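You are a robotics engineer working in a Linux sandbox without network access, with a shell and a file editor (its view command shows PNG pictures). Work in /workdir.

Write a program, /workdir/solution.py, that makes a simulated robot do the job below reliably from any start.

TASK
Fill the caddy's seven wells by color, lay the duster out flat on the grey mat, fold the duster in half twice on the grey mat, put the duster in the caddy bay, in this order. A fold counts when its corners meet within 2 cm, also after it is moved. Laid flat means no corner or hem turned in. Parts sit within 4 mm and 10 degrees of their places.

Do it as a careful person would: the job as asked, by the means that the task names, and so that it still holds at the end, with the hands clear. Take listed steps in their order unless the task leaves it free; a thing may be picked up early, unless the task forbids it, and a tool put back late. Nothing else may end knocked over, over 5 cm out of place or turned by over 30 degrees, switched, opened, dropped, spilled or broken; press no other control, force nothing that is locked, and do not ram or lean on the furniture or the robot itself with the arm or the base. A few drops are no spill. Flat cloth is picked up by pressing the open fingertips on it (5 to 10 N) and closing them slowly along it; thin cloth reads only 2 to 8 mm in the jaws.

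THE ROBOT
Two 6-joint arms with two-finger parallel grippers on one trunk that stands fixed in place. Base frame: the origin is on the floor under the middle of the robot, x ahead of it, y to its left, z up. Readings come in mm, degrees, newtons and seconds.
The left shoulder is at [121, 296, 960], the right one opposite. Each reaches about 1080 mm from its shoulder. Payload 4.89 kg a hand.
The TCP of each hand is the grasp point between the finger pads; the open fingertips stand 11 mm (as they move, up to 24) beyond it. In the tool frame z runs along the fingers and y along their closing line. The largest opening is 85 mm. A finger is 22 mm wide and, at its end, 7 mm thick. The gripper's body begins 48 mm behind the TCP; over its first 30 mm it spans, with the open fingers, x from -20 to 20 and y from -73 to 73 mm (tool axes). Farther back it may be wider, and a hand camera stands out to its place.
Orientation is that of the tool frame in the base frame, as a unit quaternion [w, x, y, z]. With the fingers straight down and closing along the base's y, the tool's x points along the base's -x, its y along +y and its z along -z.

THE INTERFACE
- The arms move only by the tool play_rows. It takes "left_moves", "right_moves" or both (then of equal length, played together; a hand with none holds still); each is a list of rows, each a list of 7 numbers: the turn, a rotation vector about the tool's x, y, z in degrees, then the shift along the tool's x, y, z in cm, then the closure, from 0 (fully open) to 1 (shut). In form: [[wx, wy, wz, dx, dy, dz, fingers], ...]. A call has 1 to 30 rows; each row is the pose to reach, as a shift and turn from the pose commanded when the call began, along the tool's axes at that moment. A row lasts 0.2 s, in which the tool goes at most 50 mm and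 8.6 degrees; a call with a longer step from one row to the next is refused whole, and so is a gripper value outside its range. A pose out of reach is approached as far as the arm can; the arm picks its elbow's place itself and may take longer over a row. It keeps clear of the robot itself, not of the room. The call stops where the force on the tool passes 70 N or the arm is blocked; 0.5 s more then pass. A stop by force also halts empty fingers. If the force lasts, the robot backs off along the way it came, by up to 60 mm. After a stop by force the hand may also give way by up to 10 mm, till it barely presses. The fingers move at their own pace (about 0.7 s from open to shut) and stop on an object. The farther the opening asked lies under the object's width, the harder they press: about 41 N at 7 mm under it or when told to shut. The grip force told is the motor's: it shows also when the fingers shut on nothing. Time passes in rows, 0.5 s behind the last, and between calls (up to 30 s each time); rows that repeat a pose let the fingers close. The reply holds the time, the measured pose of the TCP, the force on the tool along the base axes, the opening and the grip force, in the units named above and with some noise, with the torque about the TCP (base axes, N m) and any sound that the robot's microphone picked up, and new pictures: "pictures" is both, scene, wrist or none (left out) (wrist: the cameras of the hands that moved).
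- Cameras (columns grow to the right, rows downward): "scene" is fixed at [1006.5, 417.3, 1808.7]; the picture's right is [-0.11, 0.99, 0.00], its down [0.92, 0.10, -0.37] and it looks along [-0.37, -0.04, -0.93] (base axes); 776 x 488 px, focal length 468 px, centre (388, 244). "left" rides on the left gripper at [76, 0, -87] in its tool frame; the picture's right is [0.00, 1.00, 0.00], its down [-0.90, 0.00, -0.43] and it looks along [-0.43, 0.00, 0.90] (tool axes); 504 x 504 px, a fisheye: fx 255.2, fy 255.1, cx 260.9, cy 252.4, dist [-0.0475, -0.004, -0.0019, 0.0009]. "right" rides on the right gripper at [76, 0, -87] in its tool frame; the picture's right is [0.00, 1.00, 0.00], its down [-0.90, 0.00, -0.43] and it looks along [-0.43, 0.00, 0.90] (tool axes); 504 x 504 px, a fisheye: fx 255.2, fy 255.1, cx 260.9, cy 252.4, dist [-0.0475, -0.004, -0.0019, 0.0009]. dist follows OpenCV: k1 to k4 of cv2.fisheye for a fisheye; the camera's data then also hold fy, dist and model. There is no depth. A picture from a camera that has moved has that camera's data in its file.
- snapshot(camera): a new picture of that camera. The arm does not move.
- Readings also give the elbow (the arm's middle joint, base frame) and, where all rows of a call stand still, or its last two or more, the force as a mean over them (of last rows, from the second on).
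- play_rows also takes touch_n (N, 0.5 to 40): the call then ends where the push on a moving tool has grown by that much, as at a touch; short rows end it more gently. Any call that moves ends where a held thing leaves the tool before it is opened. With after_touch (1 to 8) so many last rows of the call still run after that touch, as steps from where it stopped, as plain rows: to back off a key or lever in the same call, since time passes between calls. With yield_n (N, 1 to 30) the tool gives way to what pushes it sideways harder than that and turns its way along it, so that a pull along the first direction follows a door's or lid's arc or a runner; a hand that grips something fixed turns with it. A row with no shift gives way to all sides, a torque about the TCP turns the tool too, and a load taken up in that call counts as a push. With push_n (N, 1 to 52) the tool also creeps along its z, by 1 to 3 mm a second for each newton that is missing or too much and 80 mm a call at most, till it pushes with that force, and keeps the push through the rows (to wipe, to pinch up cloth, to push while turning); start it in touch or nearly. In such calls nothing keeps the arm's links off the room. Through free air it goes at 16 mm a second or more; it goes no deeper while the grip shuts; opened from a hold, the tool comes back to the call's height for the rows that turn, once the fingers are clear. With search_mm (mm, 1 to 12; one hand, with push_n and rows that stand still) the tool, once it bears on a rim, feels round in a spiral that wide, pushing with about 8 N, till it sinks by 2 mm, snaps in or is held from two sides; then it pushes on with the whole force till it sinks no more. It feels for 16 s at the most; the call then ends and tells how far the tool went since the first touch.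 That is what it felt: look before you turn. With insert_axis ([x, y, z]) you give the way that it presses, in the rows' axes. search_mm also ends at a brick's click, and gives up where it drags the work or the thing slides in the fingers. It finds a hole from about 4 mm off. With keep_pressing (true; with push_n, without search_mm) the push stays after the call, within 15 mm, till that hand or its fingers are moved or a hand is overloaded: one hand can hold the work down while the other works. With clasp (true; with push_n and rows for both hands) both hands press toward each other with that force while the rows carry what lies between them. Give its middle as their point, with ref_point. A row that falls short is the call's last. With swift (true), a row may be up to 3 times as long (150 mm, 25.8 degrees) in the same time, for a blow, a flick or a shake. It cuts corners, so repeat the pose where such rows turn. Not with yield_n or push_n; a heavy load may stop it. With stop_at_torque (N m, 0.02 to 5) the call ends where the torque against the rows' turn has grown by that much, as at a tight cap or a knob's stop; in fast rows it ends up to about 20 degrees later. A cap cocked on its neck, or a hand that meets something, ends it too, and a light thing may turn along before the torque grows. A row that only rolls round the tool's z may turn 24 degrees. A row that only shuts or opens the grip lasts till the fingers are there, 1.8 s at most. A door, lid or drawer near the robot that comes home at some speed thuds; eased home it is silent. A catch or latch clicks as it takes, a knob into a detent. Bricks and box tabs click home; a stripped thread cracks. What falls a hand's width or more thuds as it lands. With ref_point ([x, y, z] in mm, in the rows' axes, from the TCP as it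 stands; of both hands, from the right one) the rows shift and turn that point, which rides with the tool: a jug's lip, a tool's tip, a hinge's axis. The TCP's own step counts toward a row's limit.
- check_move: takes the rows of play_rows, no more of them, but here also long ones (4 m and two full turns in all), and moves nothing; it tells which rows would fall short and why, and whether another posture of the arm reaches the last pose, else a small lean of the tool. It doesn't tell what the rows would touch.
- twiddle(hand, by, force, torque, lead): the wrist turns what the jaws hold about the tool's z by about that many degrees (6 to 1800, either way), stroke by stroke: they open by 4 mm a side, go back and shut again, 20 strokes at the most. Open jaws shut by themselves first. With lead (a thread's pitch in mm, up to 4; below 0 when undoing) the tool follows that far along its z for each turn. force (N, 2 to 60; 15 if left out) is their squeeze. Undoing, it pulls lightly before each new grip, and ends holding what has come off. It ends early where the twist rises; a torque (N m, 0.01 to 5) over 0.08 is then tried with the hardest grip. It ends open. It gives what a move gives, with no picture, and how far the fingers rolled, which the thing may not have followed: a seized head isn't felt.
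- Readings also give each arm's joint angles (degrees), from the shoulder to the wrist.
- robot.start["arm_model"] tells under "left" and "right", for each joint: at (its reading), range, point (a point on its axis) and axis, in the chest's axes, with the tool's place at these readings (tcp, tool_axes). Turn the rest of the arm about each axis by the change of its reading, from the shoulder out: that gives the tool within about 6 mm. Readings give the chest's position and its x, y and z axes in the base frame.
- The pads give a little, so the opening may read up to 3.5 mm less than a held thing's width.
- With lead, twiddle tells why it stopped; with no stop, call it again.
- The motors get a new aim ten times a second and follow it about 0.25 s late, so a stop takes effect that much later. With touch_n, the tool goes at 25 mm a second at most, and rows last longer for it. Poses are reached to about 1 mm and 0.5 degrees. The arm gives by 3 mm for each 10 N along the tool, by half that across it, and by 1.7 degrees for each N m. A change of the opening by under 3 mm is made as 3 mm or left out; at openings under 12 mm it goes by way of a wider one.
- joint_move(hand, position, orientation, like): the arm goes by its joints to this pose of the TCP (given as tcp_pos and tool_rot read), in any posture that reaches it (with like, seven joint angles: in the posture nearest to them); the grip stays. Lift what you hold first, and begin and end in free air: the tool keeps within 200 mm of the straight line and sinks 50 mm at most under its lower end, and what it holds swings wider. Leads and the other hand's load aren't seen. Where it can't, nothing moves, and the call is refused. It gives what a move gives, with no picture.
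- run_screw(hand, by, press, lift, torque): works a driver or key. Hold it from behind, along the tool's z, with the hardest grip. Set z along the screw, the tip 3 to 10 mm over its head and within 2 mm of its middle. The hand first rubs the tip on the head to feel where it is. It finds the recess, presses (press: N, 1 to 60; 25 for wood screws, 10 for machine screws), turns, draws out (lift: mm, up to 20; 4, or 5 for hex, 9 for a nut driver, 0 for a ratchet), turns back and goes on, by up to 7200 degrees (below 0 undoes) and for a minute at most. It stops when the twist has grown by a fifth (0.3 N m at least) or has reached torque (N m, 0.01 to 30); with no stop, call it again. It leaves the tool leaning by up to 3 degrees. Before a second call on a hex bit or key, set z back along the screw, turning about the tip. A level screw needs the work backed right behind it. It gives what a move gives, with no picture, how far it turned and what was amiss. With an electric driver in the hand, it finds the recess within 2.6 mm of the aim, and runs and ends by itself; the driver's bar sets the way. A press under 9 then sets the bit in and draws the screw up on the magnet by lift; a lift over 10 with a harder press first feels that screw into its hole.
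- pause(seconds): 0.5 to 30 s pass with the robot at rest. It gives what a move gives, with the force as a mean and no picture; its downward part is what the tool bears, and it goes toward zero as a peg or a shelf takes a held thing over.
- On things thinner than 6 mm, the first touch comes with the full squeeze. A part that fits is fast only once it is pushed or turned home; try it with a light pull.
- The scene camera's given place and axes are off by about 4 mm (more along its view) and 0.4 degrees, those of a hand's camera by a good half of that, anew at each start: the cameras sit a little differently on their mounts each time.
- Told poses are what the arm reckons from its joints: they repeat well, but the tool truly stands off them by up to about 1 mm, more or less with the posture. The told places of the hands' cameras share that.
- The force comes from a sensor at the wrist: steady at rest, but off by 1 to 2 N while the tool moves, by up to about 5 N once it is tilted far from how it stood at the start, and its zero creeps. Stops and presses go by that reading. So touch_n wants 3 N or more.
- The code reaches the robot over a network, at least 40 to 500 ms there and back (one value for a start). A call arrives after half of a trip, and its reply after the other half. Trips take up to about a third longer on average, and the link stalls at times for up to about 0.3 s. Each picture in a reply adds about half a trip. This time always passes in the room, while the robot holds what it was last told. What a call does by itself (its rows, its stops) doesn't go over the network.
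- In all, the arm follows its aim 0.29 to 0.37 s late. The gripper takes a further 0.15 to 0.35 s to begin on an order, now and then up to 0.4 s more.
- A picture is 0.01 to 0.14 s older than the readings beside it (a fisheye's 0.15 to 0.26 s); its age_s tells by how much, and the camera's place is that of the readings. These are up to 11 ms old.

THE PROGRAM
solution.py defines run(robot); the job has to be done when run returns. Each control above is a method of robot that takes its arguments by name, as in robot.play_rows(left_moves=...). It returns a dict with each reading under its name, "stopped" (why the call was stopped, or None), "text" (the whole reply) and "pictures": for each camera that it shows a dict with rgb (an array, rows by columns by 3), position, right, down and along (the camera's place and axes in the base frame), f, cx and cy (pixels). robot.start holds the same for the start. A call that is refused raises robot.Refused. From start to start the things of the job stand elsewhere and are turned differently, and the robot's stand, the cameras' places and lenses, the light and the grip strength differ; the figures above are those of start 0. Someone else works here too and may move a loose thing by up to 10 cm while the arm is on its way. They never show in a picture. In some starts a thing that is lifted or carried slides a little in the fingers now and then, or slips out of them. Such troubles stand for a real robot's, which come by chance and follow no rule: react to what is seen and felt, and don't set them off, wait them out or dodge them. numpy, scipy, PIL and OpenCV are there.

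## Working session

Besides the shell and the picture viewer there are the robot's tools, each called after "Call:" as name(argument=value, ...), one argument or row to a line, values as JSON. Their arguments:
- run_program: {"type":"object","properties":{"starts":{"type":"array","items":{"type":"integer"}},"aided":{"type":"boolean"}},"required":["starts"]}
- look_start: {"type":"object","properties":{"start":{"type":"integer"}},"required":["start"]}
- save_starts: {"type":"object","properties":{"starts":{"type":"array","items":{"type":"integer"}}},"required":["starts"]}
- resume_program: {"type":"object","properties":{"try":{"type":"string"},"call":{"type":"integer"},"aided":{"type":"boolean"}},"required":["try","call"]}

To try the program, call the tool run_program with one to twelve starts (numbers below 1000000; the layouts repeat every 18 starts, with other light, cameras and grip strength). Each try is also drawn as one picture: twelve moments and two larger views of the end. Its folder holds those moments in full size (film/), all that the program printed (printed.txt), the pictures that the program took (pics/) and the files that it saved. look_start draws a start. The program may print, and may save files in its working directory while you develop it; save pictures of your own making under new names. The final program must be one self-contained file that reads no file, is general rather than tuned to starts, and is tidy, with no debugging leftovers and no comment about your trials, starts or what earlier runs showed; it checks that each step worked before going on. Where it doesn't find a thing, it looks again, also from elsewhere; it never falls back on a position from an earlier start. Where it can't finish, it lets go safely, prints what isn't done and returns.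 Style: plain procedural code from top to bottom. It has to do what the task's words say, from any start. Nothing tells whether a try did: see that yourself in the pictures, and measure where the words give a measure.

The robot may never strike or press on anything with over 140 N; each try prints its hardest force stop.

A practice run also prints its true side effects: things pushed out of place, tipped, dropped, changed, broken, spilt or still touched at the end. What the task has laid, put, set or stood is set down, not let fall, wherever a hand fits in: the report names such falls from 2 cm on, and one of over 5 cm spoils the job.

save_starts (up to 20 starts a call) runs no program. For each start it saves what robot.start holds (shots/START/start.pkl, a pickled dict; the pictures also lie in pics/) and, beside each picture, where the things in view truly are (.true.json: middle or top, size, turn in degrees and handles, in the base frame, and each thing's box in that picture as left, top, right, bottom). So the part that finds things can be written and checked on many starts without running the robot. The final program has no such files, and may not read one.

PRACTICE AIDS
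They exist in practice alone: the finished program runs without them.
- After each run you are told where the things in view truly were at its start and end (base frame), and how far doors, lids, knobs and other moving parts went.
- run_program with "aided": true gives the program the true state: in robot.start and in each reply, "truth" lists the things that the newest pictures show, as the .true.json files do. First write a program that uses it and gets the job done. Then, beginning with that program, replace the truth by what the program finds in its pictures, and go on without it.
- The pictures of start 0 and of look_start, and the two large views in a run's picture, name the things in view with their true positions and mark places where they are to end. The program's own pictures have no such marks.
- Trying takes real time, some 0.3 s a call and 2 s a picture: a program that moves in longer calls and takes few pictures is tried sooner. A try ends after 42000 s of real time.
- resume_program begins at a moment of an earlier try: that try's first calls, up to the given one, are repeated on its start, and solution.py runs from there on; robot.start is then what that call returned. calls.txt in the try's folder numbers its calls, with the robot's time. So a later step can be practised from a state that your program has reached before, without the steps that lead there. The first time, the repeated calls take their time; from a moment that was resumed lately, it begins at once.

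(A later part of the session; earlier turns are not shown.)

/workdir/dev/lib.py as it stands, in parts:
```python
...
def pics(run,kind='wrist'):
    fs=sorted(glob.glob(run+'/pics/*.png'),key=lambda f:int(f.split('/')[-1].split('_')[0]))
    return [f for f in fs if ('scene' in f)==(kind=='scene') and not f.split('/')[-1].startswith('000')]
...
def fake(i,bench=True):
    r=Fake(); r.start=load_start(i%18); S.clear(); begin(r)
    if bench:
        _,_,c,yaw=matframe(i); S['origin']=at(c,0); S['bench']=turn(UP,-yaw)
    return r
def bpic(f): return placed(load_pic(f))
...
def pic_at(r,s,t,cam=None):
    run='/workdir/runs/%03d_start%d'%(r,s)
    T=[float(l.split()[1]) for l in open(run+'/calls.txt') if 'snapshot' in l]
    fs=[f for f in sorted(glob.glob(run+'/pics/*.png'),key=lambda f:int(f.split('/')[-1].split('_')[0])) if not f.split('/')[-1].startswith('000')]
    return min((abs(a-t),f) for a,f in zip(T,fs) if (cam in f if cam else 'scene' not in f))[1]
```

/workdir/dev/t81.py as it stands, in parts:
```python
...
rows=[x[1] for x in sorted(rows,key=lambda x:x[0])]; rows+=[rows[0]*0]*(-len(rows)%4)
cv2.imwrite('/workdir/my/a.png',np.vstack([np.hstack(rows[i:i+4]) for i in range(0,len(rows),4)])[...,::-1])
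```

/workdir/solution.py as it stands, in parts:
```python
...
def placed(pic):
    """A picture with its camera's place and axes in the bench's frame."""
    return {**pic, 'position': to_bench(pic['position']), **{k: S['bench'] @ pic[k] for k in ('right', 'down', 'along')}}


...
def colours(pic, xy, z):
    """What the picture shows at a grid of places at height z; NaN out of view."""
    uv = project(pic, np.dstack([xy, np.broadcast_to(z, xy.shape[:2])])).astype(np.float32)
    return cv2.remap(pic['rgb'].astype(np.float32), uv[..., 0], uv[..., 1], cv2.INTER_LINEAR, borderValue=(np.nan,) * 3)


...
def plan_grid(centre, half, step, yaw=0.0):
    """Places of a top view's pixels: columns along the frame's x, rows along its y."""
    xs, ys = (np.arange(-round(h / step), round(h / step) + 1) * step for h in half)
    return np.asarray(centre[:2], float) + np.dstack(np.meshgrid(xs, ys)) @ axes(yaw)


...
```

Call:
run_program(
  starts=[258,259,260,261,262,263,264,265,266,267,268,269],
)

```text
start 258: the program ran to its end; ended at 626 s after 287 calls; force stops 0; side effects: none; picture: runs/164_start258/film.png
truly, at the start (base frame, mm): paint pot middle [918.0, -288.0, 746.0], turned 0.0 degrees; paint pot middle [859.0, -246.0, 746.0], turned -91.0 degrees; paint pot middle [976.0, -399.0, 746.0], turned 124.0 degrees; wax stick middle [851.0, -353.0, 745.0], turned -121.0 degrees; wax stick middle [915.0, -385.0, 745.0], turned 36.0 degrees; wax stick middle [990.0, -343.0, 745.0], turned 77.0 degrees; wax stick middle [832.0, -303.0, 745.0], turned -73.0 degrees; duster middle [671.0, -317.0, 735.0], its own corners [[634.0, -251.0, 721.0], [564.0, -302.0, 721.0], [776.0, -351.0, 721.0], [789.0, -227.0, 722.0]], 37% lying open;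 grey mat top [798.0, -25.0, 722.0], turned -90.0 degrees; caddy bay top [686.0, -533.0, 726.0], turned -90.0 degrees; touch-up caddy middle [748.0, -533.0, 738.0], turned -90.0 degrees
truly, at the end (base frame, mm): paint pot middle [880.0, -465.0, 752.0], turned -17.0 degrees; paint pot middle [880.0, -533.0, 752.0], turned -108.0 degrees; paint pot middle [880.0, -601.0, 752.0], turned 124.0 degrees; wax stick middle [816.0, -458.0, 751.0], turned -127.0 degrees; wax stick middle [817.0, -508.0, 751.0], turned 177.0 degrees; wax stick middle [816.0, -558.0, 751.0], turned 59.0 degrees; wax stick middle [816.0, -608.0, 751.0], turned -97.0 degrees; duster middle [688.0, -532.0, 729.0], its own corners [[762.0, -470.0, 727.0], [759.0, -467.0, 727.0], [762.0, -463.0, 727.0], [760.0, -463.0, 729.0]], 26% lying open; grey mat top [798.0, -25.0, 722.0], turned -90.0 degrees; caddy bay top [686.0, -533.0, 726.0], turned -90.0 degrees; touch-up caddy middle [748.0, -533.0, 738.0], turned -90.0 degrees

start 259: the program ran to its end; ended at 730 s after 340 calls; force stops 0; side effects: none; picture: runs/164_start259/film.png
truly, at the start (base frame, mm): paint pot middle [1065.0, -389.0, 746.0], turned -119.0 degrees; paint pot middle [873.0, -339.0, 746.0], turned -111.0 degrees; paint pot middle [923.0, -250.0, 746.0], turned -110.0 degrees; wax stick middle [970.0, -359.0, 745.0], turned -23.0 degrees; wax stick middle [861.0, -268.0, 745.0], turned -41.0 degrees; wax stick middle [998.0, -273.0, 745.0], turned -60.0 degrees; wax stick middle [943.0, -404.0, 745.0], turned -59.0 degrees; duster middle [674.0, -317.0, 735.0], its own corners [[637.0, -254.0, 721.0], [563.0, -313.0, 721.0], [805.0, -355.0, 721.0], [771.0, -225.0, 726.0]], 34% lying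 open; grey mat top [798.0, -25.0, 722.0], turned -90.0 degrees; caddy bay top [686.0, -533.0, 726.0], turned -90.0 degrees; touch-up caddy middle [748.0, -533.0, 738.0], turned -90.0 degrees
truly, at the end (base frame, mm): paint pot middle [879.0, -465.0, 752.0], turned -136.0 degrees; paint pot middle [879.0, -532.0, 752.0], turned -122.0 degrees; paint pot middle [880.0, -601.0, 752.0], turned -128.0 degrees; wax stick middle [815.0, -458.0, 751.0], turned -29.0 degrees; wax stick middle [815.0, -507.0, 751.0], turned -61.0 degrees; wax stick middle [815.0, -558.0, 751.0], turned -83.0 degrees; wax stick middle [815.0, -607.0, 751.0], turned -71.0 degrees; duster middle [688.0, -531.0, 729.0], its own corners [[759.0, -461.0, 730.0], [758.0, -465.0, 727.0], [758.0, -463.0, 728.0], [759.0, -458.0, 729.0]], 26% lying open; grey mat top [798.0, -25.0, 722.0], turned -90.0 degrees; caddy bay top [686.0, -533.0, 726.0], turned -90.0 degrees; touch-up caddy middle [748.0, -533.0, 738.0], turned -90.0 degrees

start 260: the program ran to its end; ended at 874 s after 400 calls; force stops 0; side effects: none; picture: runs/164_start260/film.png
truly, at the start (base frame, mm): paint pot middle [954.0, 484.0, 746.0], turned 107.0 degrees; paint pot middle [877.0, 432.0, 746.0], turned 144.0 degrees; paint pot middle [829.0, 476.0, 746.0], turned -65.0 degrees; wax stick middle [841.0, 364.0, 745.0], turned 125.0 degrees; wax stick middle [800.0, 432.0, 745.0], turned -42.0 degrees; wax stick middle [1023.0, 472.0, 745.0], turned 164.0 degrees; wax stick middle [812.0, 393.0, 745.0], turned -44.0 degrees; duster middle [708.0, 234.0, 736.0], its own corners [[627.0, 238.0, 721.0], [631.0, 159.0, 721.0], [794.0, 302.0, 721.0], [736.0, 354.0, 722.0]], 32% lying open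; grey mat top [582.0, 547.0, 722.0], turned -45.0 degrees; caddy bay top [862.0, 108.0, 726.0], turned -45.0 degrees; work shorts middle [310.0, 776.0, 746.0], its own corners (two of the hem, then the upper outer ends) [[384.0, 811.0, 721.0], [265.0, 680.0, 721.0], [314.0, 787.0, 741.0], [342.0, 773.0, 748.0]], the middle of its top edge [389.0, 798.0, 744.0], 21% lying open
truly, at the end (base frame, mm): paint pot middle [951.0, 294.0, 752.0], turned 95.0 degrees; paint pot middle [999.0, 246.0, 752.0], turned 132.0 degrees; paint pot middle [1047.0, 197.0, 752.0], turned -83.0 degrees; wax stick middle [901.0, 254.0, 751.0], turned 119.0 degrees; wax stick middle [936.0, 218.0, 751.0], turned -60.0 degrees; wax stick middle [971.0, 182.0, 751.0], turned 146.0 degrees; wax stick middle [1007.0, 146.0, 751.0], turned -62.0 degrees; duster middle [859.0, 114.0, 729.0], its own corners [[860.0, 209.0, 729.0], [860.0, 213.0, 729.0], [869.0, 214.0, 728.0], [866.0, 211.0, 728.0]], 27% lying open; grey mat top [582.0, 547.0, 722.0], turned -45.0 degrees; caddy bay top [862.0, 108.0, 726.0], turned -45.0 degrees; folded work shorts middle [71.0, 1007.0, 744.0], turned -44.0 degrees; folded work shorts middle [63.0, 1006.0, 728.0], turned -46.0 degrees; work shorts middle [310.0, 776.0, 746.0], its own corners (two of the hem, then the upper outer ends) [[384.0, 811.0, 721.0], [265.0, 680.0, 721.0], [314.0, 787.0, 741.0], [342.0, 773.0, 748.0]], the middle of its top edge [389.0, 798.0, 744.0], 21% lying open

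start 261: the program ran to its end; ended at 663 s after 303 calls; force stops 0; side effects: none; picture: runs/164_start261/film.png
truly, at the start (base frame, mm): paint pot middle [837.0, -380.0, 746.0], turned 84.0 degrees; paint pot middle [1025.0, -562.0, 746.0], turned 155.0 degrees; paint pot middle [904.0, -407.0, 746.0], turned 91.0 degrees; wax stick middle [984.0, -450.0, 745.0], turned -4.0 degrees; wax stick middle [886.0, -360.0, 745.0], turned -100.0 degrees; wax stick middle [1026.0, -389.0, 745.0], turned -118.0 degrees; wax stick middle [878.0, -458.0, 745.0], turned -95.0 degrees; duster middle [693.0, -421.0, 735.0], its own corners [[646.0, -349.0, 721.0], [598.0, -427.0, 720.0], [822.0, -448.0, 721.0], [801.0, -345.0, 722.0]], 34% lying open; grey mat top [798.0, -125.0, 722.0], turned -90.0 degrees; caddy bay top [686.0, -633.0, 726.0], turned -90.0 degrees; touch-up caddy middle [748.0, -633.0, 738.0], turned -90.0 degrees
truly, at the end (base frame, mm): paint pot middle [881.0, -566.0, 752.0], turned 60.0 degrees; paint pot middle [880.0, -633.0, 752.0], turned 78.0 degrees; paint pot middle [880.0, -701.0, 752.0], turned 72.0 degrees; wax stick middle [816.0, -559.0, 751.0], turned -16.0 degrees; wax stick middle [817.0, -608.0, 751.0], turned -118.0 degrees; wax stick middle [816.0, -658.0, 751.0], turned -132.0 degrees; wax stick middle [816.0, -708.0, 751.0], turned -119.0 degrees; duster middle [690.0, -634.0, 729.0], its own corners [[767.0, -579.0, 727.0], [762.0, -562.0, 732.0], [757.0, -560.0, 731.0], [761.0, -567.0, 734.0]], 26% lying open; grey mat top [798.0, -125.0, 722.0], turned -90.0 degrees; caddy bay top [686.0, -633.0, 726.0], turned -90.0 degrees

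start 262: the program ran to its end; ended at 905 s after 473 calls; force stops 0; side effects: none; picture: runs/164_start262/film.png
truly, at the start (base frame, mm): paint pot middle [1065.0, -381.0, 746.0], turned 90.0 degrees; paint pot middle [1067.0, -164.0, 746.0], turned -118.0 degrees; paint pot middle [944.0, -281.0, 746.0], turned -90.0 degrees; wax stick middle [845.0, -281.0, 745.0], turned -37.0 degrees; wax stick middle [864.0, -209.0, 745.0], turned -16.0 degrees; wax stick middle [821.0, -357.0, 745.0], turned 4.0 degrees; wax stick middle [968.0, -348.0, 745.0], turned -57.0 degrees; duster middle [652.0, -273.0, 734.0], its own corners [[615.0, -212.0, 721.0], [559.0, -262.0, 720.0], [769.0, -301.0, 721.0], [726.0, -175.0, 721.0]], 34% lying open; grey mat top [798.0, 25.0, 722.0], turned -90.0 degrees; caddy bay top [686.0, -483.0, 726.0], turned -90.0 degrees; work shorts middle [768.0, 380.0, 746.0], its own corners (two of the hem, then the upper outer ends) [[845.0, 352.0, 721.0], [668.0, 344.0, 721.0], [779.0, 384.0, 741.0], [789.0, 355.0, 748.0]], the middle of its top edge [840.0, 339.0, 744.0], 21% lying open
truly, at the end (base frame, mm): paint pot middle [880.0, -415.0, 752.0], turned 72.0 degrees; paint pot middle [1089.0, -68.0, 746.0], turned -107.0 degrees; paint pot middle [879.0, -551.0, 752.0], turned -176.0 degrees; wax stick middle [816.0, -408.0, 751.0], turned -49.0 degrees; wax stick middle [816.0, -459.0, 751.0], turned -30.0 degrees; wax stick middle [816.0, -508.0, 751.0], turned -8.0 degrees; wax stick middle [816.0, -558.0, 751.0], turned -75.0 degrees; duster middle [652.0, -273.0, 734.0], its own corners [[615.0, -212.0, 721.0], [559.0, -262.0, 720.0], [769.0, -301.0, 721.0], [726.0, -175.0, 721.0]], 34% lying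 open; grey mat top [798.0, 25.0, 722.0], turned -90.0 degrees; caddy bay top [686.0, -483.0, 726.0], turned -90.0 degrees; touch-up caddy middle [748.0, -483.0, 738.0], turned -90.0 degrees
Not done: filling the caddy's wells; laying the duster flat, folding it twice and putting it in the bay (1 of the wells are not filled)

start 263: the program ran to its end; ended at 691 s after 280 calls; force stops 0; side effects: none; picture: runs/164_start263/film.png
truly, at the start (base frame, mm): paint pot middle [878.0, 428.0, 746.0], turned -40.0 degrees; paint pot middle [924.0, 493.0, 746.0], turned 109.0 degrees; paint pot middle [976.0, 416.0, 746.0], turned 28.0 degrees; wax stick middle [830.0, 451.0, 745.0], turned 123.0 degrees; wax stick middle [1029.0, 340.0, 745.0], turned 178.0 degrees; wax stick middle [796.0, 419.0, 745.0], turned 172.0 degrees; wax stick middle [864.0, 327.0, 745.0], turned -44.0 degrees; duster middle [693.0, 249.0, 733.0], its own corners [[626.0, 272.0, 721.0], [609.0, 181.0, 721.0], [793.0, 318.0, 722.0], [709.0, 378.0, 722.0]], 37% lying open; grey mat top [582.0, 547.0, 722.0], turned -45.0 degrees; caddy bay top [862.0, 108.0, 726.0], turned -45.0 degrees; work shorts middle [310.0, 776.0, 746.0], its own corners (two of the hem, then the upper outer ends) [[384.0, 811.0, 721.0], [265.0, 680.0, 721.0], [314.0, 787.0, 741.0], [342.0, 773.0, 748.0]], the middle of its top edge [389.0, 798.0, 744.0], 21% lying open
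truly, at the end (base frame, mm): paint pot middle [952.0, 294.0, 752.0], turned -51.0 degrees; paint pot middle [1001.0, 245.0, 752.0], turned 97.0 degrees; paint pot middle [1049.0, 198.0, 752.0], turned 23.0 degrees; wax stick middle [901.0, 254.0, 751.0], turned 111.0 degrees; wax stick middle [938.0, 218.0, 751.0], turned 166.0 degrees; wax stick middle [973.0, 183.0, 751.0], turned 160.0 degrees; wax stick middle [1007.0, 148.0, 751.0], turned -55.0 degrees; duster middle [859.0, 109.0, 729.0], its own corners [[858.0, 208.0, 727.0], [858.0, 207.0, 732.0], [870.0, 208.0, 727.0], [864.0, 207.0, 727.0]], 26% lying open; grey mat top [582.0, 547.0, 722.0], turned -45.0 degrees; caddy bay top [862.0, 108.0, 726.0], turned -45.0 degrees; folded work shorts middle [71.0, 1007.0, 744.0], turned -44.0 degrees; folded work shorts middle [63.0, 1006.0, 728.0], turned -46.0 degrees; work shorts middle [310.0, 776.0, 746.0], its own corners (two of the hem, then the upper outer ends) [[384.0, 811.0, 721.0], [265.0, 680.0, 721.0], [314.0, 787.0, 741.0], [342.0, 773.0, 748.0]], the middle of its top edge [389.0, 798.0, 744.0], 21% lying open

start 264: the program ran to its end; ended at 489 s after 242 calls; force stops 0; side effects: none; picture: runs/164_start264/film.png
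truly, at the start (base frame, mm): paint pot middle [1041.0, -430.0, 746.0], turned -14.0 degrees; paint pot middle [968.0, -416.0, 746.0], turned 100.0 degrees; paint pot middle [967.0, -336.0, 746.0], turned -107.0 degrees; wax stick middle [985.0, -276.0, 745.0], turned -5.0 degrees; wax stick middle [842.0, -351.0, 745.0], turned -118.0 degrees; wax stick middle [900.0, -352.0, 745.0], turned 67.0 degrees; wax stick middle [842.0, -272.0, 745.0], turned -175.0 degrees; duster middle [660.0, -335.0, 734.0], its own corners [[606.0, -266.0, 721.0], [552.0, -324.0, 721.0], [778.0, -352.0, 722.0], [774.0, -263.0, 722.0]], 36% lying open; grey mat top [798.0, -25.0, 722.0], turned -90.0 degrees; caddy bay top [686.0, -533.0, 726.0], turned -90.0 degrees; touch-up caddy middle [748.0, -533.0, 738.0], turned -90.0 degrees
truly, at the end (base frame, mm): paint pot middle [880.0, -464.0, 752.0], turned -14.0 degrees; paint pot middle [880.0, -533.0, 752.0], turned 94.0 degrees; paint pot middle [880.0, -601.0, 752.0], turned -125.0 degrees; wax stick middle [816.0, -458.0, 751.0], turned -17.0 degrees; wax stick middle [816.0, -508.0, 751.0], turned -131.0 degrees; wax stick middle [816.0, -559.0, 751.0], turned 48.0 degrees; wax stick middle [816.0, -608.0, 751.0], turned 160.0 degrees; duster middle [685.0, -532.0, 729.0], its own corners [[761.0, -468.0, 727.0], [758.0, -468.0, 728.0], [753.0, -461.0, 727.0], [751.0, -460.0, 728.0]], 27% lying open; grey mat top [798.0, -25.0, 722.0], turned -90.0 degrees; caddy bay top [686.0, -533.0, 726.0], turned -90.0 degrees

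start 265: the program ran to its end; ended at 535 s after 264 calls; force stops 0; side effects: none; picture: runs/164_start265/film.png
truly, at the start (base frame, mm): paint pot middle [918.0, 485.0, 746.0], turned 63.0 degrees; paint pot middle [1021.0, 385.0, 746.0], turned 161.0 degrees; paint pot middle [913.0, 379.0, 746.0], turned 136.0 degrees; wax stick middle [815.0, 363.0, 745.0], turned -50.0 degrees; wax stick middle [863.0, 449.0, 745.0], turned 92.0 degrees; wax stick middle [769.0, 385.0, 745.0], turned -51.0 degrees; wax stick middle [809.0, 424.0, 745.0], turned -178.0 degrees; duster middle [693.0, 235.0, 735.0], its own corners [[622.0, 258.0, 721.0], [614.0, 168.0, 720.0], [805.0, 282.0, 722.0], [725.0, 358.0, 722.0]], 35% lying open; grey mat top [582.0, 547.0, 722.0], turned -45.0 degrees; caddy bay top [862.0, 108.0, 726.0], turned -45.0 degrees; work shorts middle [310.0, 776.0, 746.0], its own corners (two of the hem, then the upper outer ends) [[384.0, 811.0, 721.0], [265.0, 680.0, 721.0], [314.0, 787.0, 741.0], [342.0, 773.0, 748.0]], the middle of its top edge [389.0, 798.0, 744.0], 21% lying open
truly, at the end (base frame, mm): paint pot middle [950.0, 293.0, 752.0], turned 51.0 degrees; paint pot middle [998.0, 246.0, 752.0], turned 155.0 degrees; paint pot middle [1047.0, 197.0, 752.0], turned 131.0 degrees; wax stick middle [900.0, 253.0, 751.0], turned -36.0 degrees; wax stick middle [935.0, 218.0, 751.0], turned 73.0 degrees; wax stick middle [971.0, 182.0, 751.0], turned -68.0 degrees; wax stick middle [1006.0, 147.0, 751.0], turned 164.0 degrees; duster middle [860.0, 108.0, 729.0], its own corners [[859.0, 206.0, 728.0], [858.0, 201.0, 739.0], [867.0, 208.0, 727.0], [863.0, 206.0, 727.0]], 27% lying open; grey mat top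 [582.0, 547.0, 722.0], turned -45.0 degrees; caddy bay top [862.0, 108.0, 726.0], turned -45.0 degrees; folded work shorts middle [71.0, 1007.0, 744.0], turned -44.0 degrees; folded work shorts middle [63.0, 1006.0, 728.0], turned -46.0 degrees; work shorts middle [310.0, 776.0, 746.0], its own corners (two of the hem, then the upper outer ends) [[384.0, 811.0, 721.0], [265.0, 680.0, 721.0], [314.0, 787.0, 741.0], [342.0, 773.0, 748.0]], the middle of its top edge [389.0, 798.0, 744.0], 21% lying open

start 266: the program ran to its end; ended at 555 s after 267 calls; force stops 0; side effects: none; picture: runs/164_start266/film.png
truly, at the start (base frame, mm): paint pot middle [988.0, -287.0, 746.0], turned 8.0 degrees; paint pot middle [1055.0, -306.0, 746.0], turned -9.0 degrees; paint pot middle [923.0, -250.0, 746.0], turned -110.0 degrees; wax stick middle [827.0, -295.0, 745.0], turned -34.0 degrees; wax stick middle [942.0, -407.0, 745.0], turned 156.0 degrees; wax stick middle [900.0, -335.0, 745.0], turned -41.0 degrees; wax stick middle [866.0, -264.0, 745.0], turned -91.0 degrees; duster middle [675.0, -315.0, 734.0], its own corners [[666.0, -255.0, 721.0], [585.0, -308.0, 720.0], [796.0, -339.0, 721.0], [762.0, -219.0, 725.0]], 34% lying open; grey mat top [798.0, -25.0, 722.0], turned -90.0 degrees; caddy bay top [686.0, -533.0, 726.0], turned -90.0 degrees; work shorts middle [768.0, 330.0, 746.0], its own corners (two of the hem, then the upper outer ends) [[845.0, 302.0, 721.0], [668.0, 294.0, 721.0], [779.0, 334.0, 741.0], [789.0, 305.0, 748.0]], the middle of its top edge [840.0, 289.0, 744.0], 21% lying open; touch-up caddy middle [748.0, -533.0, 738.0], turned -90.0 degrees
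truly, at the end (base frame, mm): paint pot middle [881.0, -465.0, 752.0], turned 2.0 degrees; paint pot middle [881.0, -533.0, 752.0], turned -33.0 degrees; paint pot middle [880.0, -600.0, 752.0], turned -142.0 degrees; wax stick middle [816.0, -458.0, 751.0], turned -46.0 degrees; wax stick middle [816.0, -508.0, 751.0], turned 150.0 degrees; wax stick middle [815.0, -557.0, 751.0], turned -59.0 degrees; wax stick middle [816.0, -607.0, 751.0], turned -116.0 degrees; duster middle [686.0, -527.0, 729.0], its own corners [[760.0, -462.0, 727.0], [756.0, -462.0, 730.0], [761.0, -459.0, 731.0], [758.0, -458.0, 732.0]], 26% lying open; grey mat top [798.0, -25.0, 722.0], turned -90.0 degrees; caddy bay top [686.0, -533.0, 726.0], turned -90.0 degrees; touch-up caddy middle [748.0, -533.0, 738.0], turned -90.0 degrees

start 267: the program ran to its end; ended at 1406 s after 544 calls; force stops 0; side effects: none; picture: runs/164_start267/film.png
truly, at the start (base frame, mm): paint pot middle [890.0, -378.0, 746.0], turned -28.0 degrees; paint pot middle [978.0, -368.0, 746.0], turned 137.0 degrees; paint pot middle [961.0, -300.0, 746.0], turned 168.0 degrees; wax stick middle [1068.0, -219.0, 745.0], turned 138.0 degrees; wax stick middle [936.0, -242.0, 745.0], turned -168.0 degrees; wax stick middle [1013.0, -471.0, 745.0], turned -151.0 degrees; wax stick middle [836.0, -300.0, 745.0], turned -41.0 degrees; duster middle [681.0, -345.0, 735.0], its own corners [[651.0, -284.0, 721.0], [570.0, -345.0, 721.0], [791.0, -365.0, 721.0], [773.0, -251.0, 722.0]], 35% lying open; grey mat top [798.0, -25.0, 722.0], turned -90.0 degrees; caddy bay top [686.0, -533.0, 726.0], turned -90.0 degrees; work shorts middle [768.0, 330.0, 746.0], its own corners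 (two of the hem, then the upper outer ends) [[845.0, 302.0, 721.0], [668.0, 294.0, 721.0], [779.0, 334.0, 741.0], [789.0, 305.0, 748.0]], the middle of its top edge [840.0, 289.0, 744.0], 21% lying open; touch-up caddy middle [748.0, -533.0, 738.0], turned -90.0 degrees
truly, at the end (base frame, mm): paint pot middle [881.0, -465.0, 752.0], turned -40.0 degrees; paint pot middle [881.0, -532.0, 752.0], turned 126.0 degrees; paint pot middle [880.0, -601.0, 752.0], turned 150.0 degrees; wax stick middle [817.0, -458.0, 751.0], turned 120.0 degrees; wax stick middle [817.0, -508.0, 751.0], turned 174.0 degrees; wax stick middle [817.0, -558.0, 751.0], turned -163.0 degrees; wax stick middle [816.0, -608.0, 751.0], turned -59.0 degrees; duster middle [687.0, -531.0, 729.0], its own corners [[757.0, -463.0, 730.0], [756.0, -461.0, 728.0], [750.0, -461.0, 728.0], [755.0, -461.0, 727.0]], 26% lying open; grey mat top [798.0, -25.0, 722.0], turned -90.0 degrees; caddy bay top [686.0, -533.0, 726.0], turned -90.0 degrees

start 268: the program ran to its end; ended at 1353 s after 599 calls; force stops 0; side effects: none; picture: runs/164_start268/film.png
truly, at the start (base frame, mm): paint pot middle [891.0, -264.0, 746.0], turned 147.0 degrees; paint pot middle [972.0, -309.0, 746.0], turned -97.0 degrees; paint pot middle [1021.0, -219.0, 746.0], turned 138.0 degrees; wax stick middle [949.0, -381.0, 745.0], turned -38.0 degrees; wax stick middle [960.0, -441.0, 745.0], turned 1.0 degrees; wax stick middle [875.0, -202.0, 745.0], turned -125.0 degrees; wax stick middle [955.0, -223.0, 745.0], turned -73.0 degrees; duster middle [698.0, -271.0, 735.0], its own corners [[681.0, -230.0, 721.0], [599.0, -257.0, 721.0], [819.0, -298.0, 721.0], [796.0, -196.0,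 721.0]], 33% lying open; grey mat top [798.0, 25.0, 722.0], turned -90.0 degrees; caddy bay top [686.0, -483.0, 726.0], turned -90.0 degrees; touch-up caddy middle [748.0, -483.0, 738.0], turned -90.0 degrees
truly, at the end (base frame, mm): paint pot middle [881.0, -416.0, 752.0], turned 136.0 degrees; paint pot middle [880.0, -483.0, 752.0], turned -109.0 degrees; paint pot middle [880.0, -552.0, 752.0], turned 120.0 degrees; wax stick middle [817.0, -408.0, 751.0], turned -44.0 degrees; wax stick middle [816.0, -458.0, 751.0], turned 1.0 degrees; wax stick middle [816.0, -507.0, 751.0], turned -149.0 degrees; wax stick middle [816.0, -559.0, 751.0], turned -97.0 degrees; duster middle [686.0, -480.0, 729.0], its own corners [[762.0, -416.0, 727.0], [761.0, -416.0, 733.0], [752.0, -407.0, 735.0], [752.0, -408.0, 735.0]], 26% lying open; grey mat top [798.0, 25.0, 722.0], turned -90.0 degrees; caddy bay top [686.0, -483.0, 726.0], turned -90.0 degrees; touch-up caddy middle [748.0, -483.0, 738.0], turned -90.0 degrees

start 269: the program ran to its end; ended at 857 s after 383 calls; force stops 0; side effects: none; picture: runs/164_start269/film.png
truly, at the start (base frame, mm): paint pot middle [833.0, 389.0, 746.0], turned -99.0 degrees; paint pot middle [912.0, 368.0, 746.0], turned 2.0 degrees; paint pot middle [917.0, 500.0, 746.0], turned -123.0 degrees; wax stick middle [863.0, 464.0, 745.0], turned -153.0 degrees; wax stick middle [904.0, 440.0, 745.0], turned -104.0 degrees; wax stick middle [1037.0, 457.0, 745.0], turned 47.0 degrees; wax stick middle [991.0, 475.0, 745.0], turned 53.0 degrees; duster middle [696.0, 246.0, 734.0], its own corners [[641.0, 277.0, 721.0], [607.0, 188.0, 721.0], [794.0, 305.0, 722.0], [713.0, 374.0, 722.0]],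 35% lying open; grey mat top [582.0, 547.0, 722.0], turned -45.0 degrees; caddy bay top [862.0, 108.0, 726.0], turned -45.0 degrees; work shorts middle [310.0, 776.0, 746.0], its own corners (two of the hem, then the upper outer ends) [[384.0, 811.0, 721.0], [265.0, 680.0, 721.0], [314.0, 787.0, 741.0], [342.0, 773.0, 748.0]], the middle of its top edge [389.0, 798.0, 744.0], 21% lying open
truly, at the end (base frame, mm): paint pot middle [951.0, 294.0, 752.0], turned -105.0 degrees; paint pot middle [1000.0, 245.0, 752.0], turned -10.0 degrees; paint pot middle [1048.0, 197.0, 752.0], turned -61.0 degrees; wax stick middle [901.0, 253.0, 751.0], turned -165.0 degrees; wax stick middle [937.0, 217.0, 751.0], turned -122.0 degrees; wax stick middle [972.0, 182.0, 751.0], turned 23.0 degrees; wax stick middle [1007.0, 147.0, 751.0], turned 29.0 degrees; duster middle [867.0, 111.0, 729.0], its own corners [[864.0, 207.0, 729.0], [866.0, 211.0, 731.0], [874.0, 210.0, 727.0], [872.0, 211.0, 728.0]], 27% lying open; grey mat top [582.0, 547.0, 722.0], turned -45.0 degrees; caddy bay top [862.0, 108.0, 726.0], turned -45.0 degrees; folded work shorts middle [71.0, 1007.0, 744.0], turned -44.0 degrees; folded work shorts middle [63.0, 1006.0, 728.0], turned -46.0 degrees; work shorts middle [310.0, 776.0, 746.0], its own corners (two of the hem, then the upper outer ends) [[384.0, 811.0, 721.0], [265.0, 680.0, 721.0], [314.0, 787.0, 741.0], [342.0, 773.0, 748.0]], the middle of its top edge [389.0, 798.0, 744.0], 21% lying open
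```

```bash
cd /workdir/dev; cmp ../solution.py final_1.txt; ls ../runs/164_start262; head -c 1500 ../runs/164_start262/calls.txt; cat > t85.py <<'E'
# raw wrist pictures of a run between two times
import sys
from lib import *
r,s,t0,t1,step=map(int,sys.argv[1:6]); fake(s); run='/workdir/runs/%03d_start%d'%(r,s); ims=[]; size=int(sys.argv[6]) if len(sys.argv)>6 else 250
T=[float(l.split()[1]) for l in open(run+'/calls.txt') if 'snapshot' in l]
fs=[f for f in sorted(glob.glob(run+'/pics/*.png'),key=lambda f:int(f.split('/')[-1].split('_')[0])) if not f.split('/')[-1].startswith('000')]
for t,f in [(t,f) for t,f in zip(T,fs) if t0<=t<=t1][::step]:
    p=bpic(f)
    im=np.nan_to_num(colours(p,plan_grid((170,-20),(420,300),840/size/1.4)[::-1],724.)).astype(np.uint8) if 'scene' in f else p['rgb'][:360]
    im=cv2.resize(im,(int(size*1.4),size),interpolation=cv2.INTER_AREA); cv2.putText(im,'%d %s'%(t,p['position'].round().astype(int)),(2,12),0,0.45,(255,0,255),1); ims.append(im)
n=int(1750/size/1.4); ims+=[ims[0]*0]*(-len(ims)%n)
cv2.imwrite('/workdir/my/a.png',np.vstack([np.hstack(ims[i:i+n]) for i in range(0,len(ims),n)])[...,::-1])
E
python3 t85.py 164 262 15 330 2
```

```text
calls.txt
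film
film.png
pics
printed.txt
solution.py
1 0.1 s snapshot
2 4.6 s play_rows
3 7.6 s play_rows
4 8.6 s play_rows
5 8.8 s snapshot
6 13.8 s play_rows
7 14.8 s play_rows
8 15.0 s snapshot
9 16.1 s play_rows
10 17.1 s play_rows
11 17.2 s snapshot
12 18.5 s play_rows
13 19.5 s play_rows
14 19.6 s snapshot
15 21.9 s play_rows
16 22.9 s play_rows
17 23.0 s snapshot
18 26.0 s play_rows
19 27.0 s play_rows
20 27.2 s snapshot
21 28.9 s play_rows
22 31.1 s play_rows
23 32.4 s play_rows
24 33.8 s play_rows
25 35.4 s play_rows
26 36.4 s play_rows
27 36.6 s snapshot
28 38.6 s play_rows
29 41.6 s play_rows
30 43.8 s play_rows
31 45.2 s play_rows
32 47.3 s play_rows
33 48.2 s play_rows
34 48.4 s snapshot
35 50.1 s play_rows
36 52.3 s play_rows
37 53.9 s play_rows
38 55.3 s play_rows
39 56.9 s play_rows
40 57.9 s play_rows
41 58.0 s snapshot
42 60.1 s play_rows
43 63.1 s play_rows
44 65.3 s play_rows
45 66.7 s play_rows
46 69.6 s play_rows
47 71.5 s play_rows
48 71.6 s snapshot
49 73.3 s play_rows
50 75.5 s play_rows
51 77.1 s play_rows
52 78.5 s play_rows
53 80.8 s play_rows
54 81.8 s play_rows
55 82.0 s snapshot
56 84.1 s play_rows
57 86.9 s play_rows
58 88.9 s play_rows
59 90.3 s play_rows
60 93.2 s play_rows
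61 95.1 s play_rows
62 95.3 s snapshot
63 97.0 s play_rows
64 99.2 s play_rows
65 101.4 s play_rows
66 102.8 s play_rows
67 105.2 s play_rows
68 107.2 s play_rows
69 108.2 s play_rows
70 108.4 s snapshot
71 110.8 s play_rows
72 111.8 s play_rows
73 111.9 s snapshot
74 123.1 s play_rows
75 124.1 s play_rows
76 124.2 s snapsho
```

View /workdir/my/a.png

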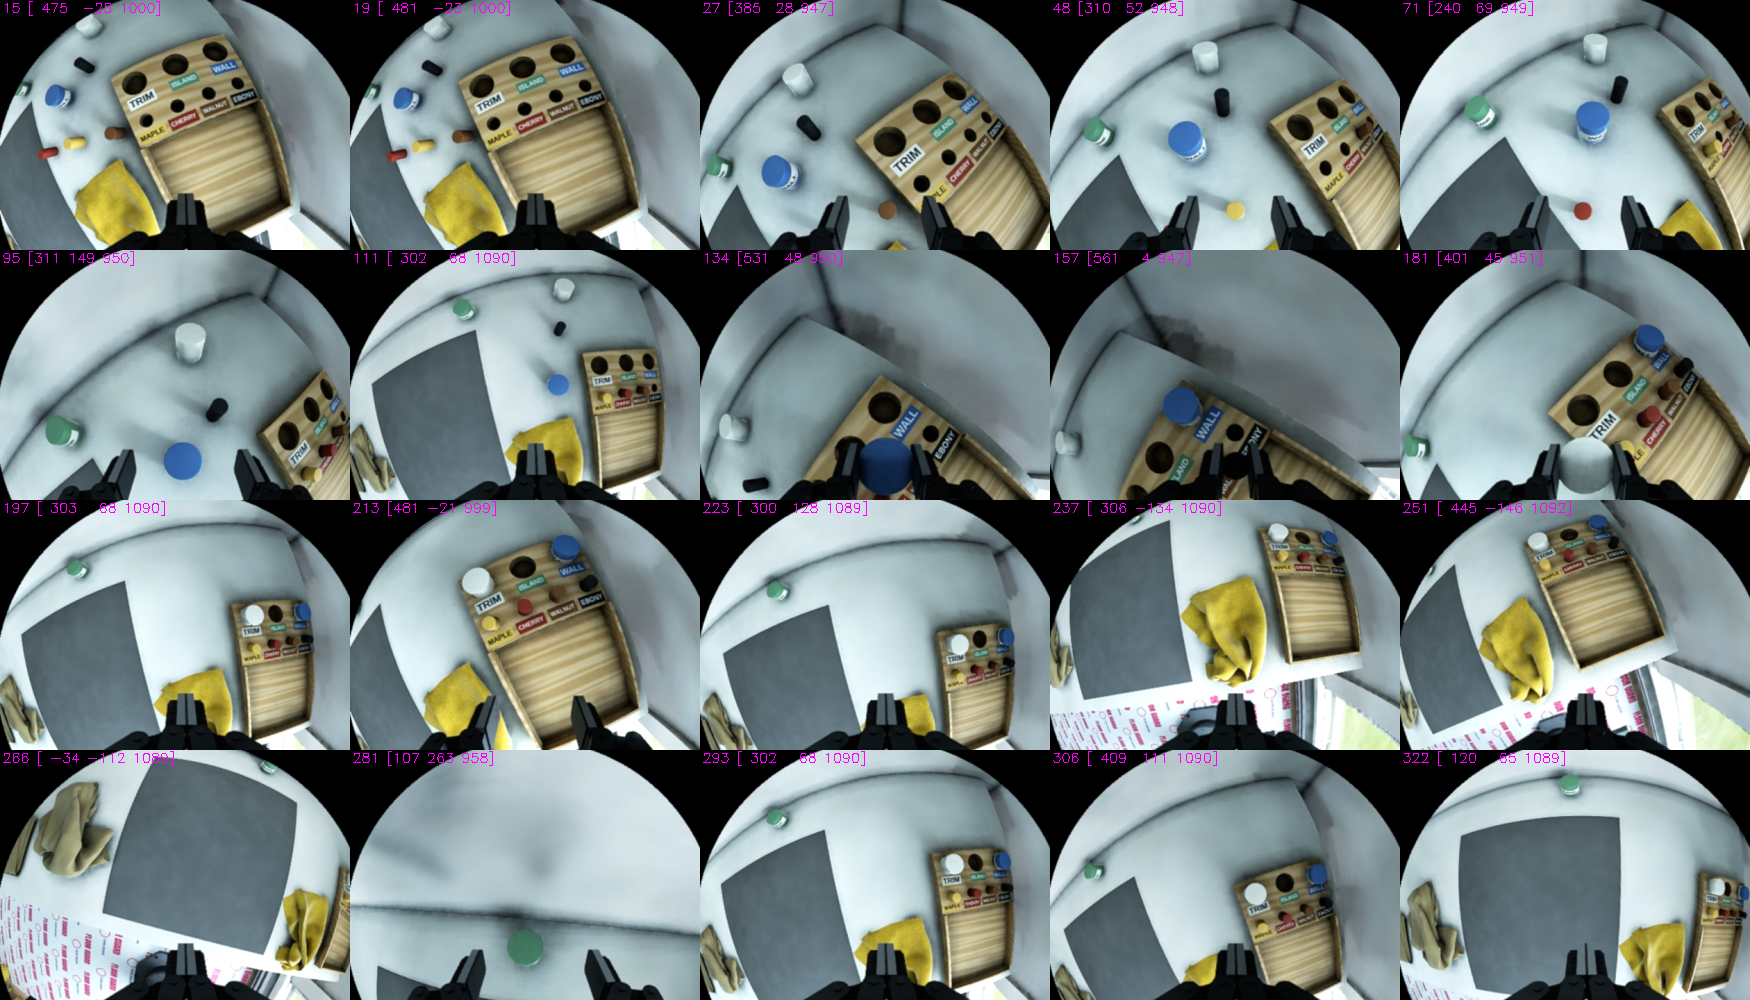

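```bash
cd /workdir; ls; ls runs | tail -30; cat runs/164_start262/printed.txt; cat runs/164_start262/calls.txt | head -150
```

```text
__pycache__
dev
my
pics
runs
shots
solution.py
start0
162_start238
162_start239
162_start240
162_start241
162_start243
162_start245
163_start246
163_start247
163_start248
163_start249
163_start250
163_start251
163_start252
163_start253
163_start254
163_start255
163_start256
163_start257
164_start258
164_start259
164_start260
164_start261
164_start262
164_start263
164_start264
164_start265
164_start266
164_start267
164_start268
164_start269
Not done: filling the caddy's wells; laying the duster flat, folding it twice and putting it in the bay (1 of the wells are not filled)
1 0.1 s snapshot
2 4.6 s play_rows
3 7.6 s play_rows
4 8.6 s play_rows
5 8.8 s snapshot
6 13.8 s play_rows
7 14.8 s play_rows
8 15.0 s snapshot
9 16.1 s play_rows
10 17.1 s play_rows
11 17.2 s snapshot
12 18.5 s play_rows
13 19.5 s play_rows
14 19.6 s snapshot
15 21.9 s play_rows
16 22.9 s play_rows
17 23.0 s snapshot
18 26.0 s play_rows
19 27.0 s play_rows
20 27.2 s snapshot
21 28.9 s play_rows
22 31.1 s play_rows
23 32.4 s play_rows
24 33.8 s play_rows
25 35.4 s play_rows
26 36.4 s play_rows
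27 36.6 s snapshot
28 38.6 s play_rows
29 41.6 s play_rows
30 43.8 s play_rows
31 45.2 s play_rows
32 47.3 s play_rows
33 48.2 s play_rows
34 48.4 s snapshot
35 50.1 s play_rows
36 52.3 s play_rows
37 53.9 s play_rows
38 55.3 s play_rows
39 56.9 s play_rows
40 57.9 s play_rows
41 58.0 s snapshot
42 60.1 s play_rows
43 63.1 s play_rows
44 65.3 s play_rows
45 66.7 s play_rows
46 69.6 s play_rows
47 71.5 s play_rows
48 71.6 s snapshot
49 73.3 s play_rows
50 75.5 s play_rows
51 77.1 s play_rows
52 78.5 s play_rows
53 80.8 s play_rows
54 81.8 s play_rows
55 82.0 s snapshot
56 84.1 s play_rows
57 86.9 s play_rows
58 88.9 s play_rows
59 90.3 s play_rows
60 93.2 s play_rows
61 95.1 s play_rows
62 95.3 s snapshot
63 97.0 s play_rows
64 99.2 s play_rows
65 101.4 s play_rows
66 102.8 s play_rows
67 105.2 s play_rows
68 107.2 s play_rows
69 108.2 s play_rows
70 108.4 s snapshot
71 110.8 s play_rows
72 111.8 s play_rows
73 111.9 s snapshot
74 123.1 s play_rows
75 124.1 s play_rows
76 124.2 s snapshot
77 126.0 s play_rows
78 128.1 s play_rows
79 130.3 s play_rows
80 131.7 s play_rows
81 133.7 s play_rows
82 134.7 s play_rows
83 134.8 s snapshot
84 137.1 s play_rows
85 140.1 s play_rows
86 141.8 s play_rows
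87 143.2 s play_rows
88 145.5 s play_rows
89 146.4 s play_rows
90 146.6 s snapshot
91 148.3 s play_rows
92 150.5 s play_rows
93 152.1 s play_rows
94 153.4 s play_rows
95 155.8 s play_rows
96 156.8 s play_rows
97 157.0 s snapshot
98 159.0 s play_rows
99 161.9 s play_rows
100 164.1 s play_rows
101 165.5 s play_rows
102 169.0 s play_rows
103 170.0 s play_rows
104 170.2 s snapshot
105 172.8 s play_rows
106 174.9 s play_rows
107 176.5 s play_rows
108 177.9 s play_rows
109 180.3 s play_rows
110 181.3 s play_rows
111 181.4 s snapshot
112 183.7 s play_rows
113 186.6 s play_rows
114 188.2 s play_rows
115 189.7 s play_rows
116 192.4 s play_rows
117 193.4 s play_rows
118 193.5 s snapshot
119 196.3 s play_rows
120 197.3 s play_rows
121 197.5 s snapshot
122 204.2 s play_rows
123 205.2 s play_rows
124 205.3 s snapshot
125 207.1 s play_rows
126 208.0 s play_rows
127 209.0 s play_rows
128 212.5 s play_rows
129 213.5 s play_rows
130 213.7 s snapshot
131 216.0 s play_rows
132 217.0 s play_rows
133 217.1 s snapshot
134 222.2 s play_rows
135 223.2 s play_rows
136 223.4 s snapshot
137 228.6 s play_rows
138 229.6 s play_rows
139 229.7 s snapshot
140 235.9 s play_rows
141 236.9 s play_rows
142 237.0 s snapshot
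143 243.2 s play_rows
144 244.2 s play_rows
145 244.3 s snapshot
146 250.7 s play_rows
147 251.7 s play_rows
148 251.8 s snapshot
149 258.5 s play_rows
150 259.5 s play_rows
```

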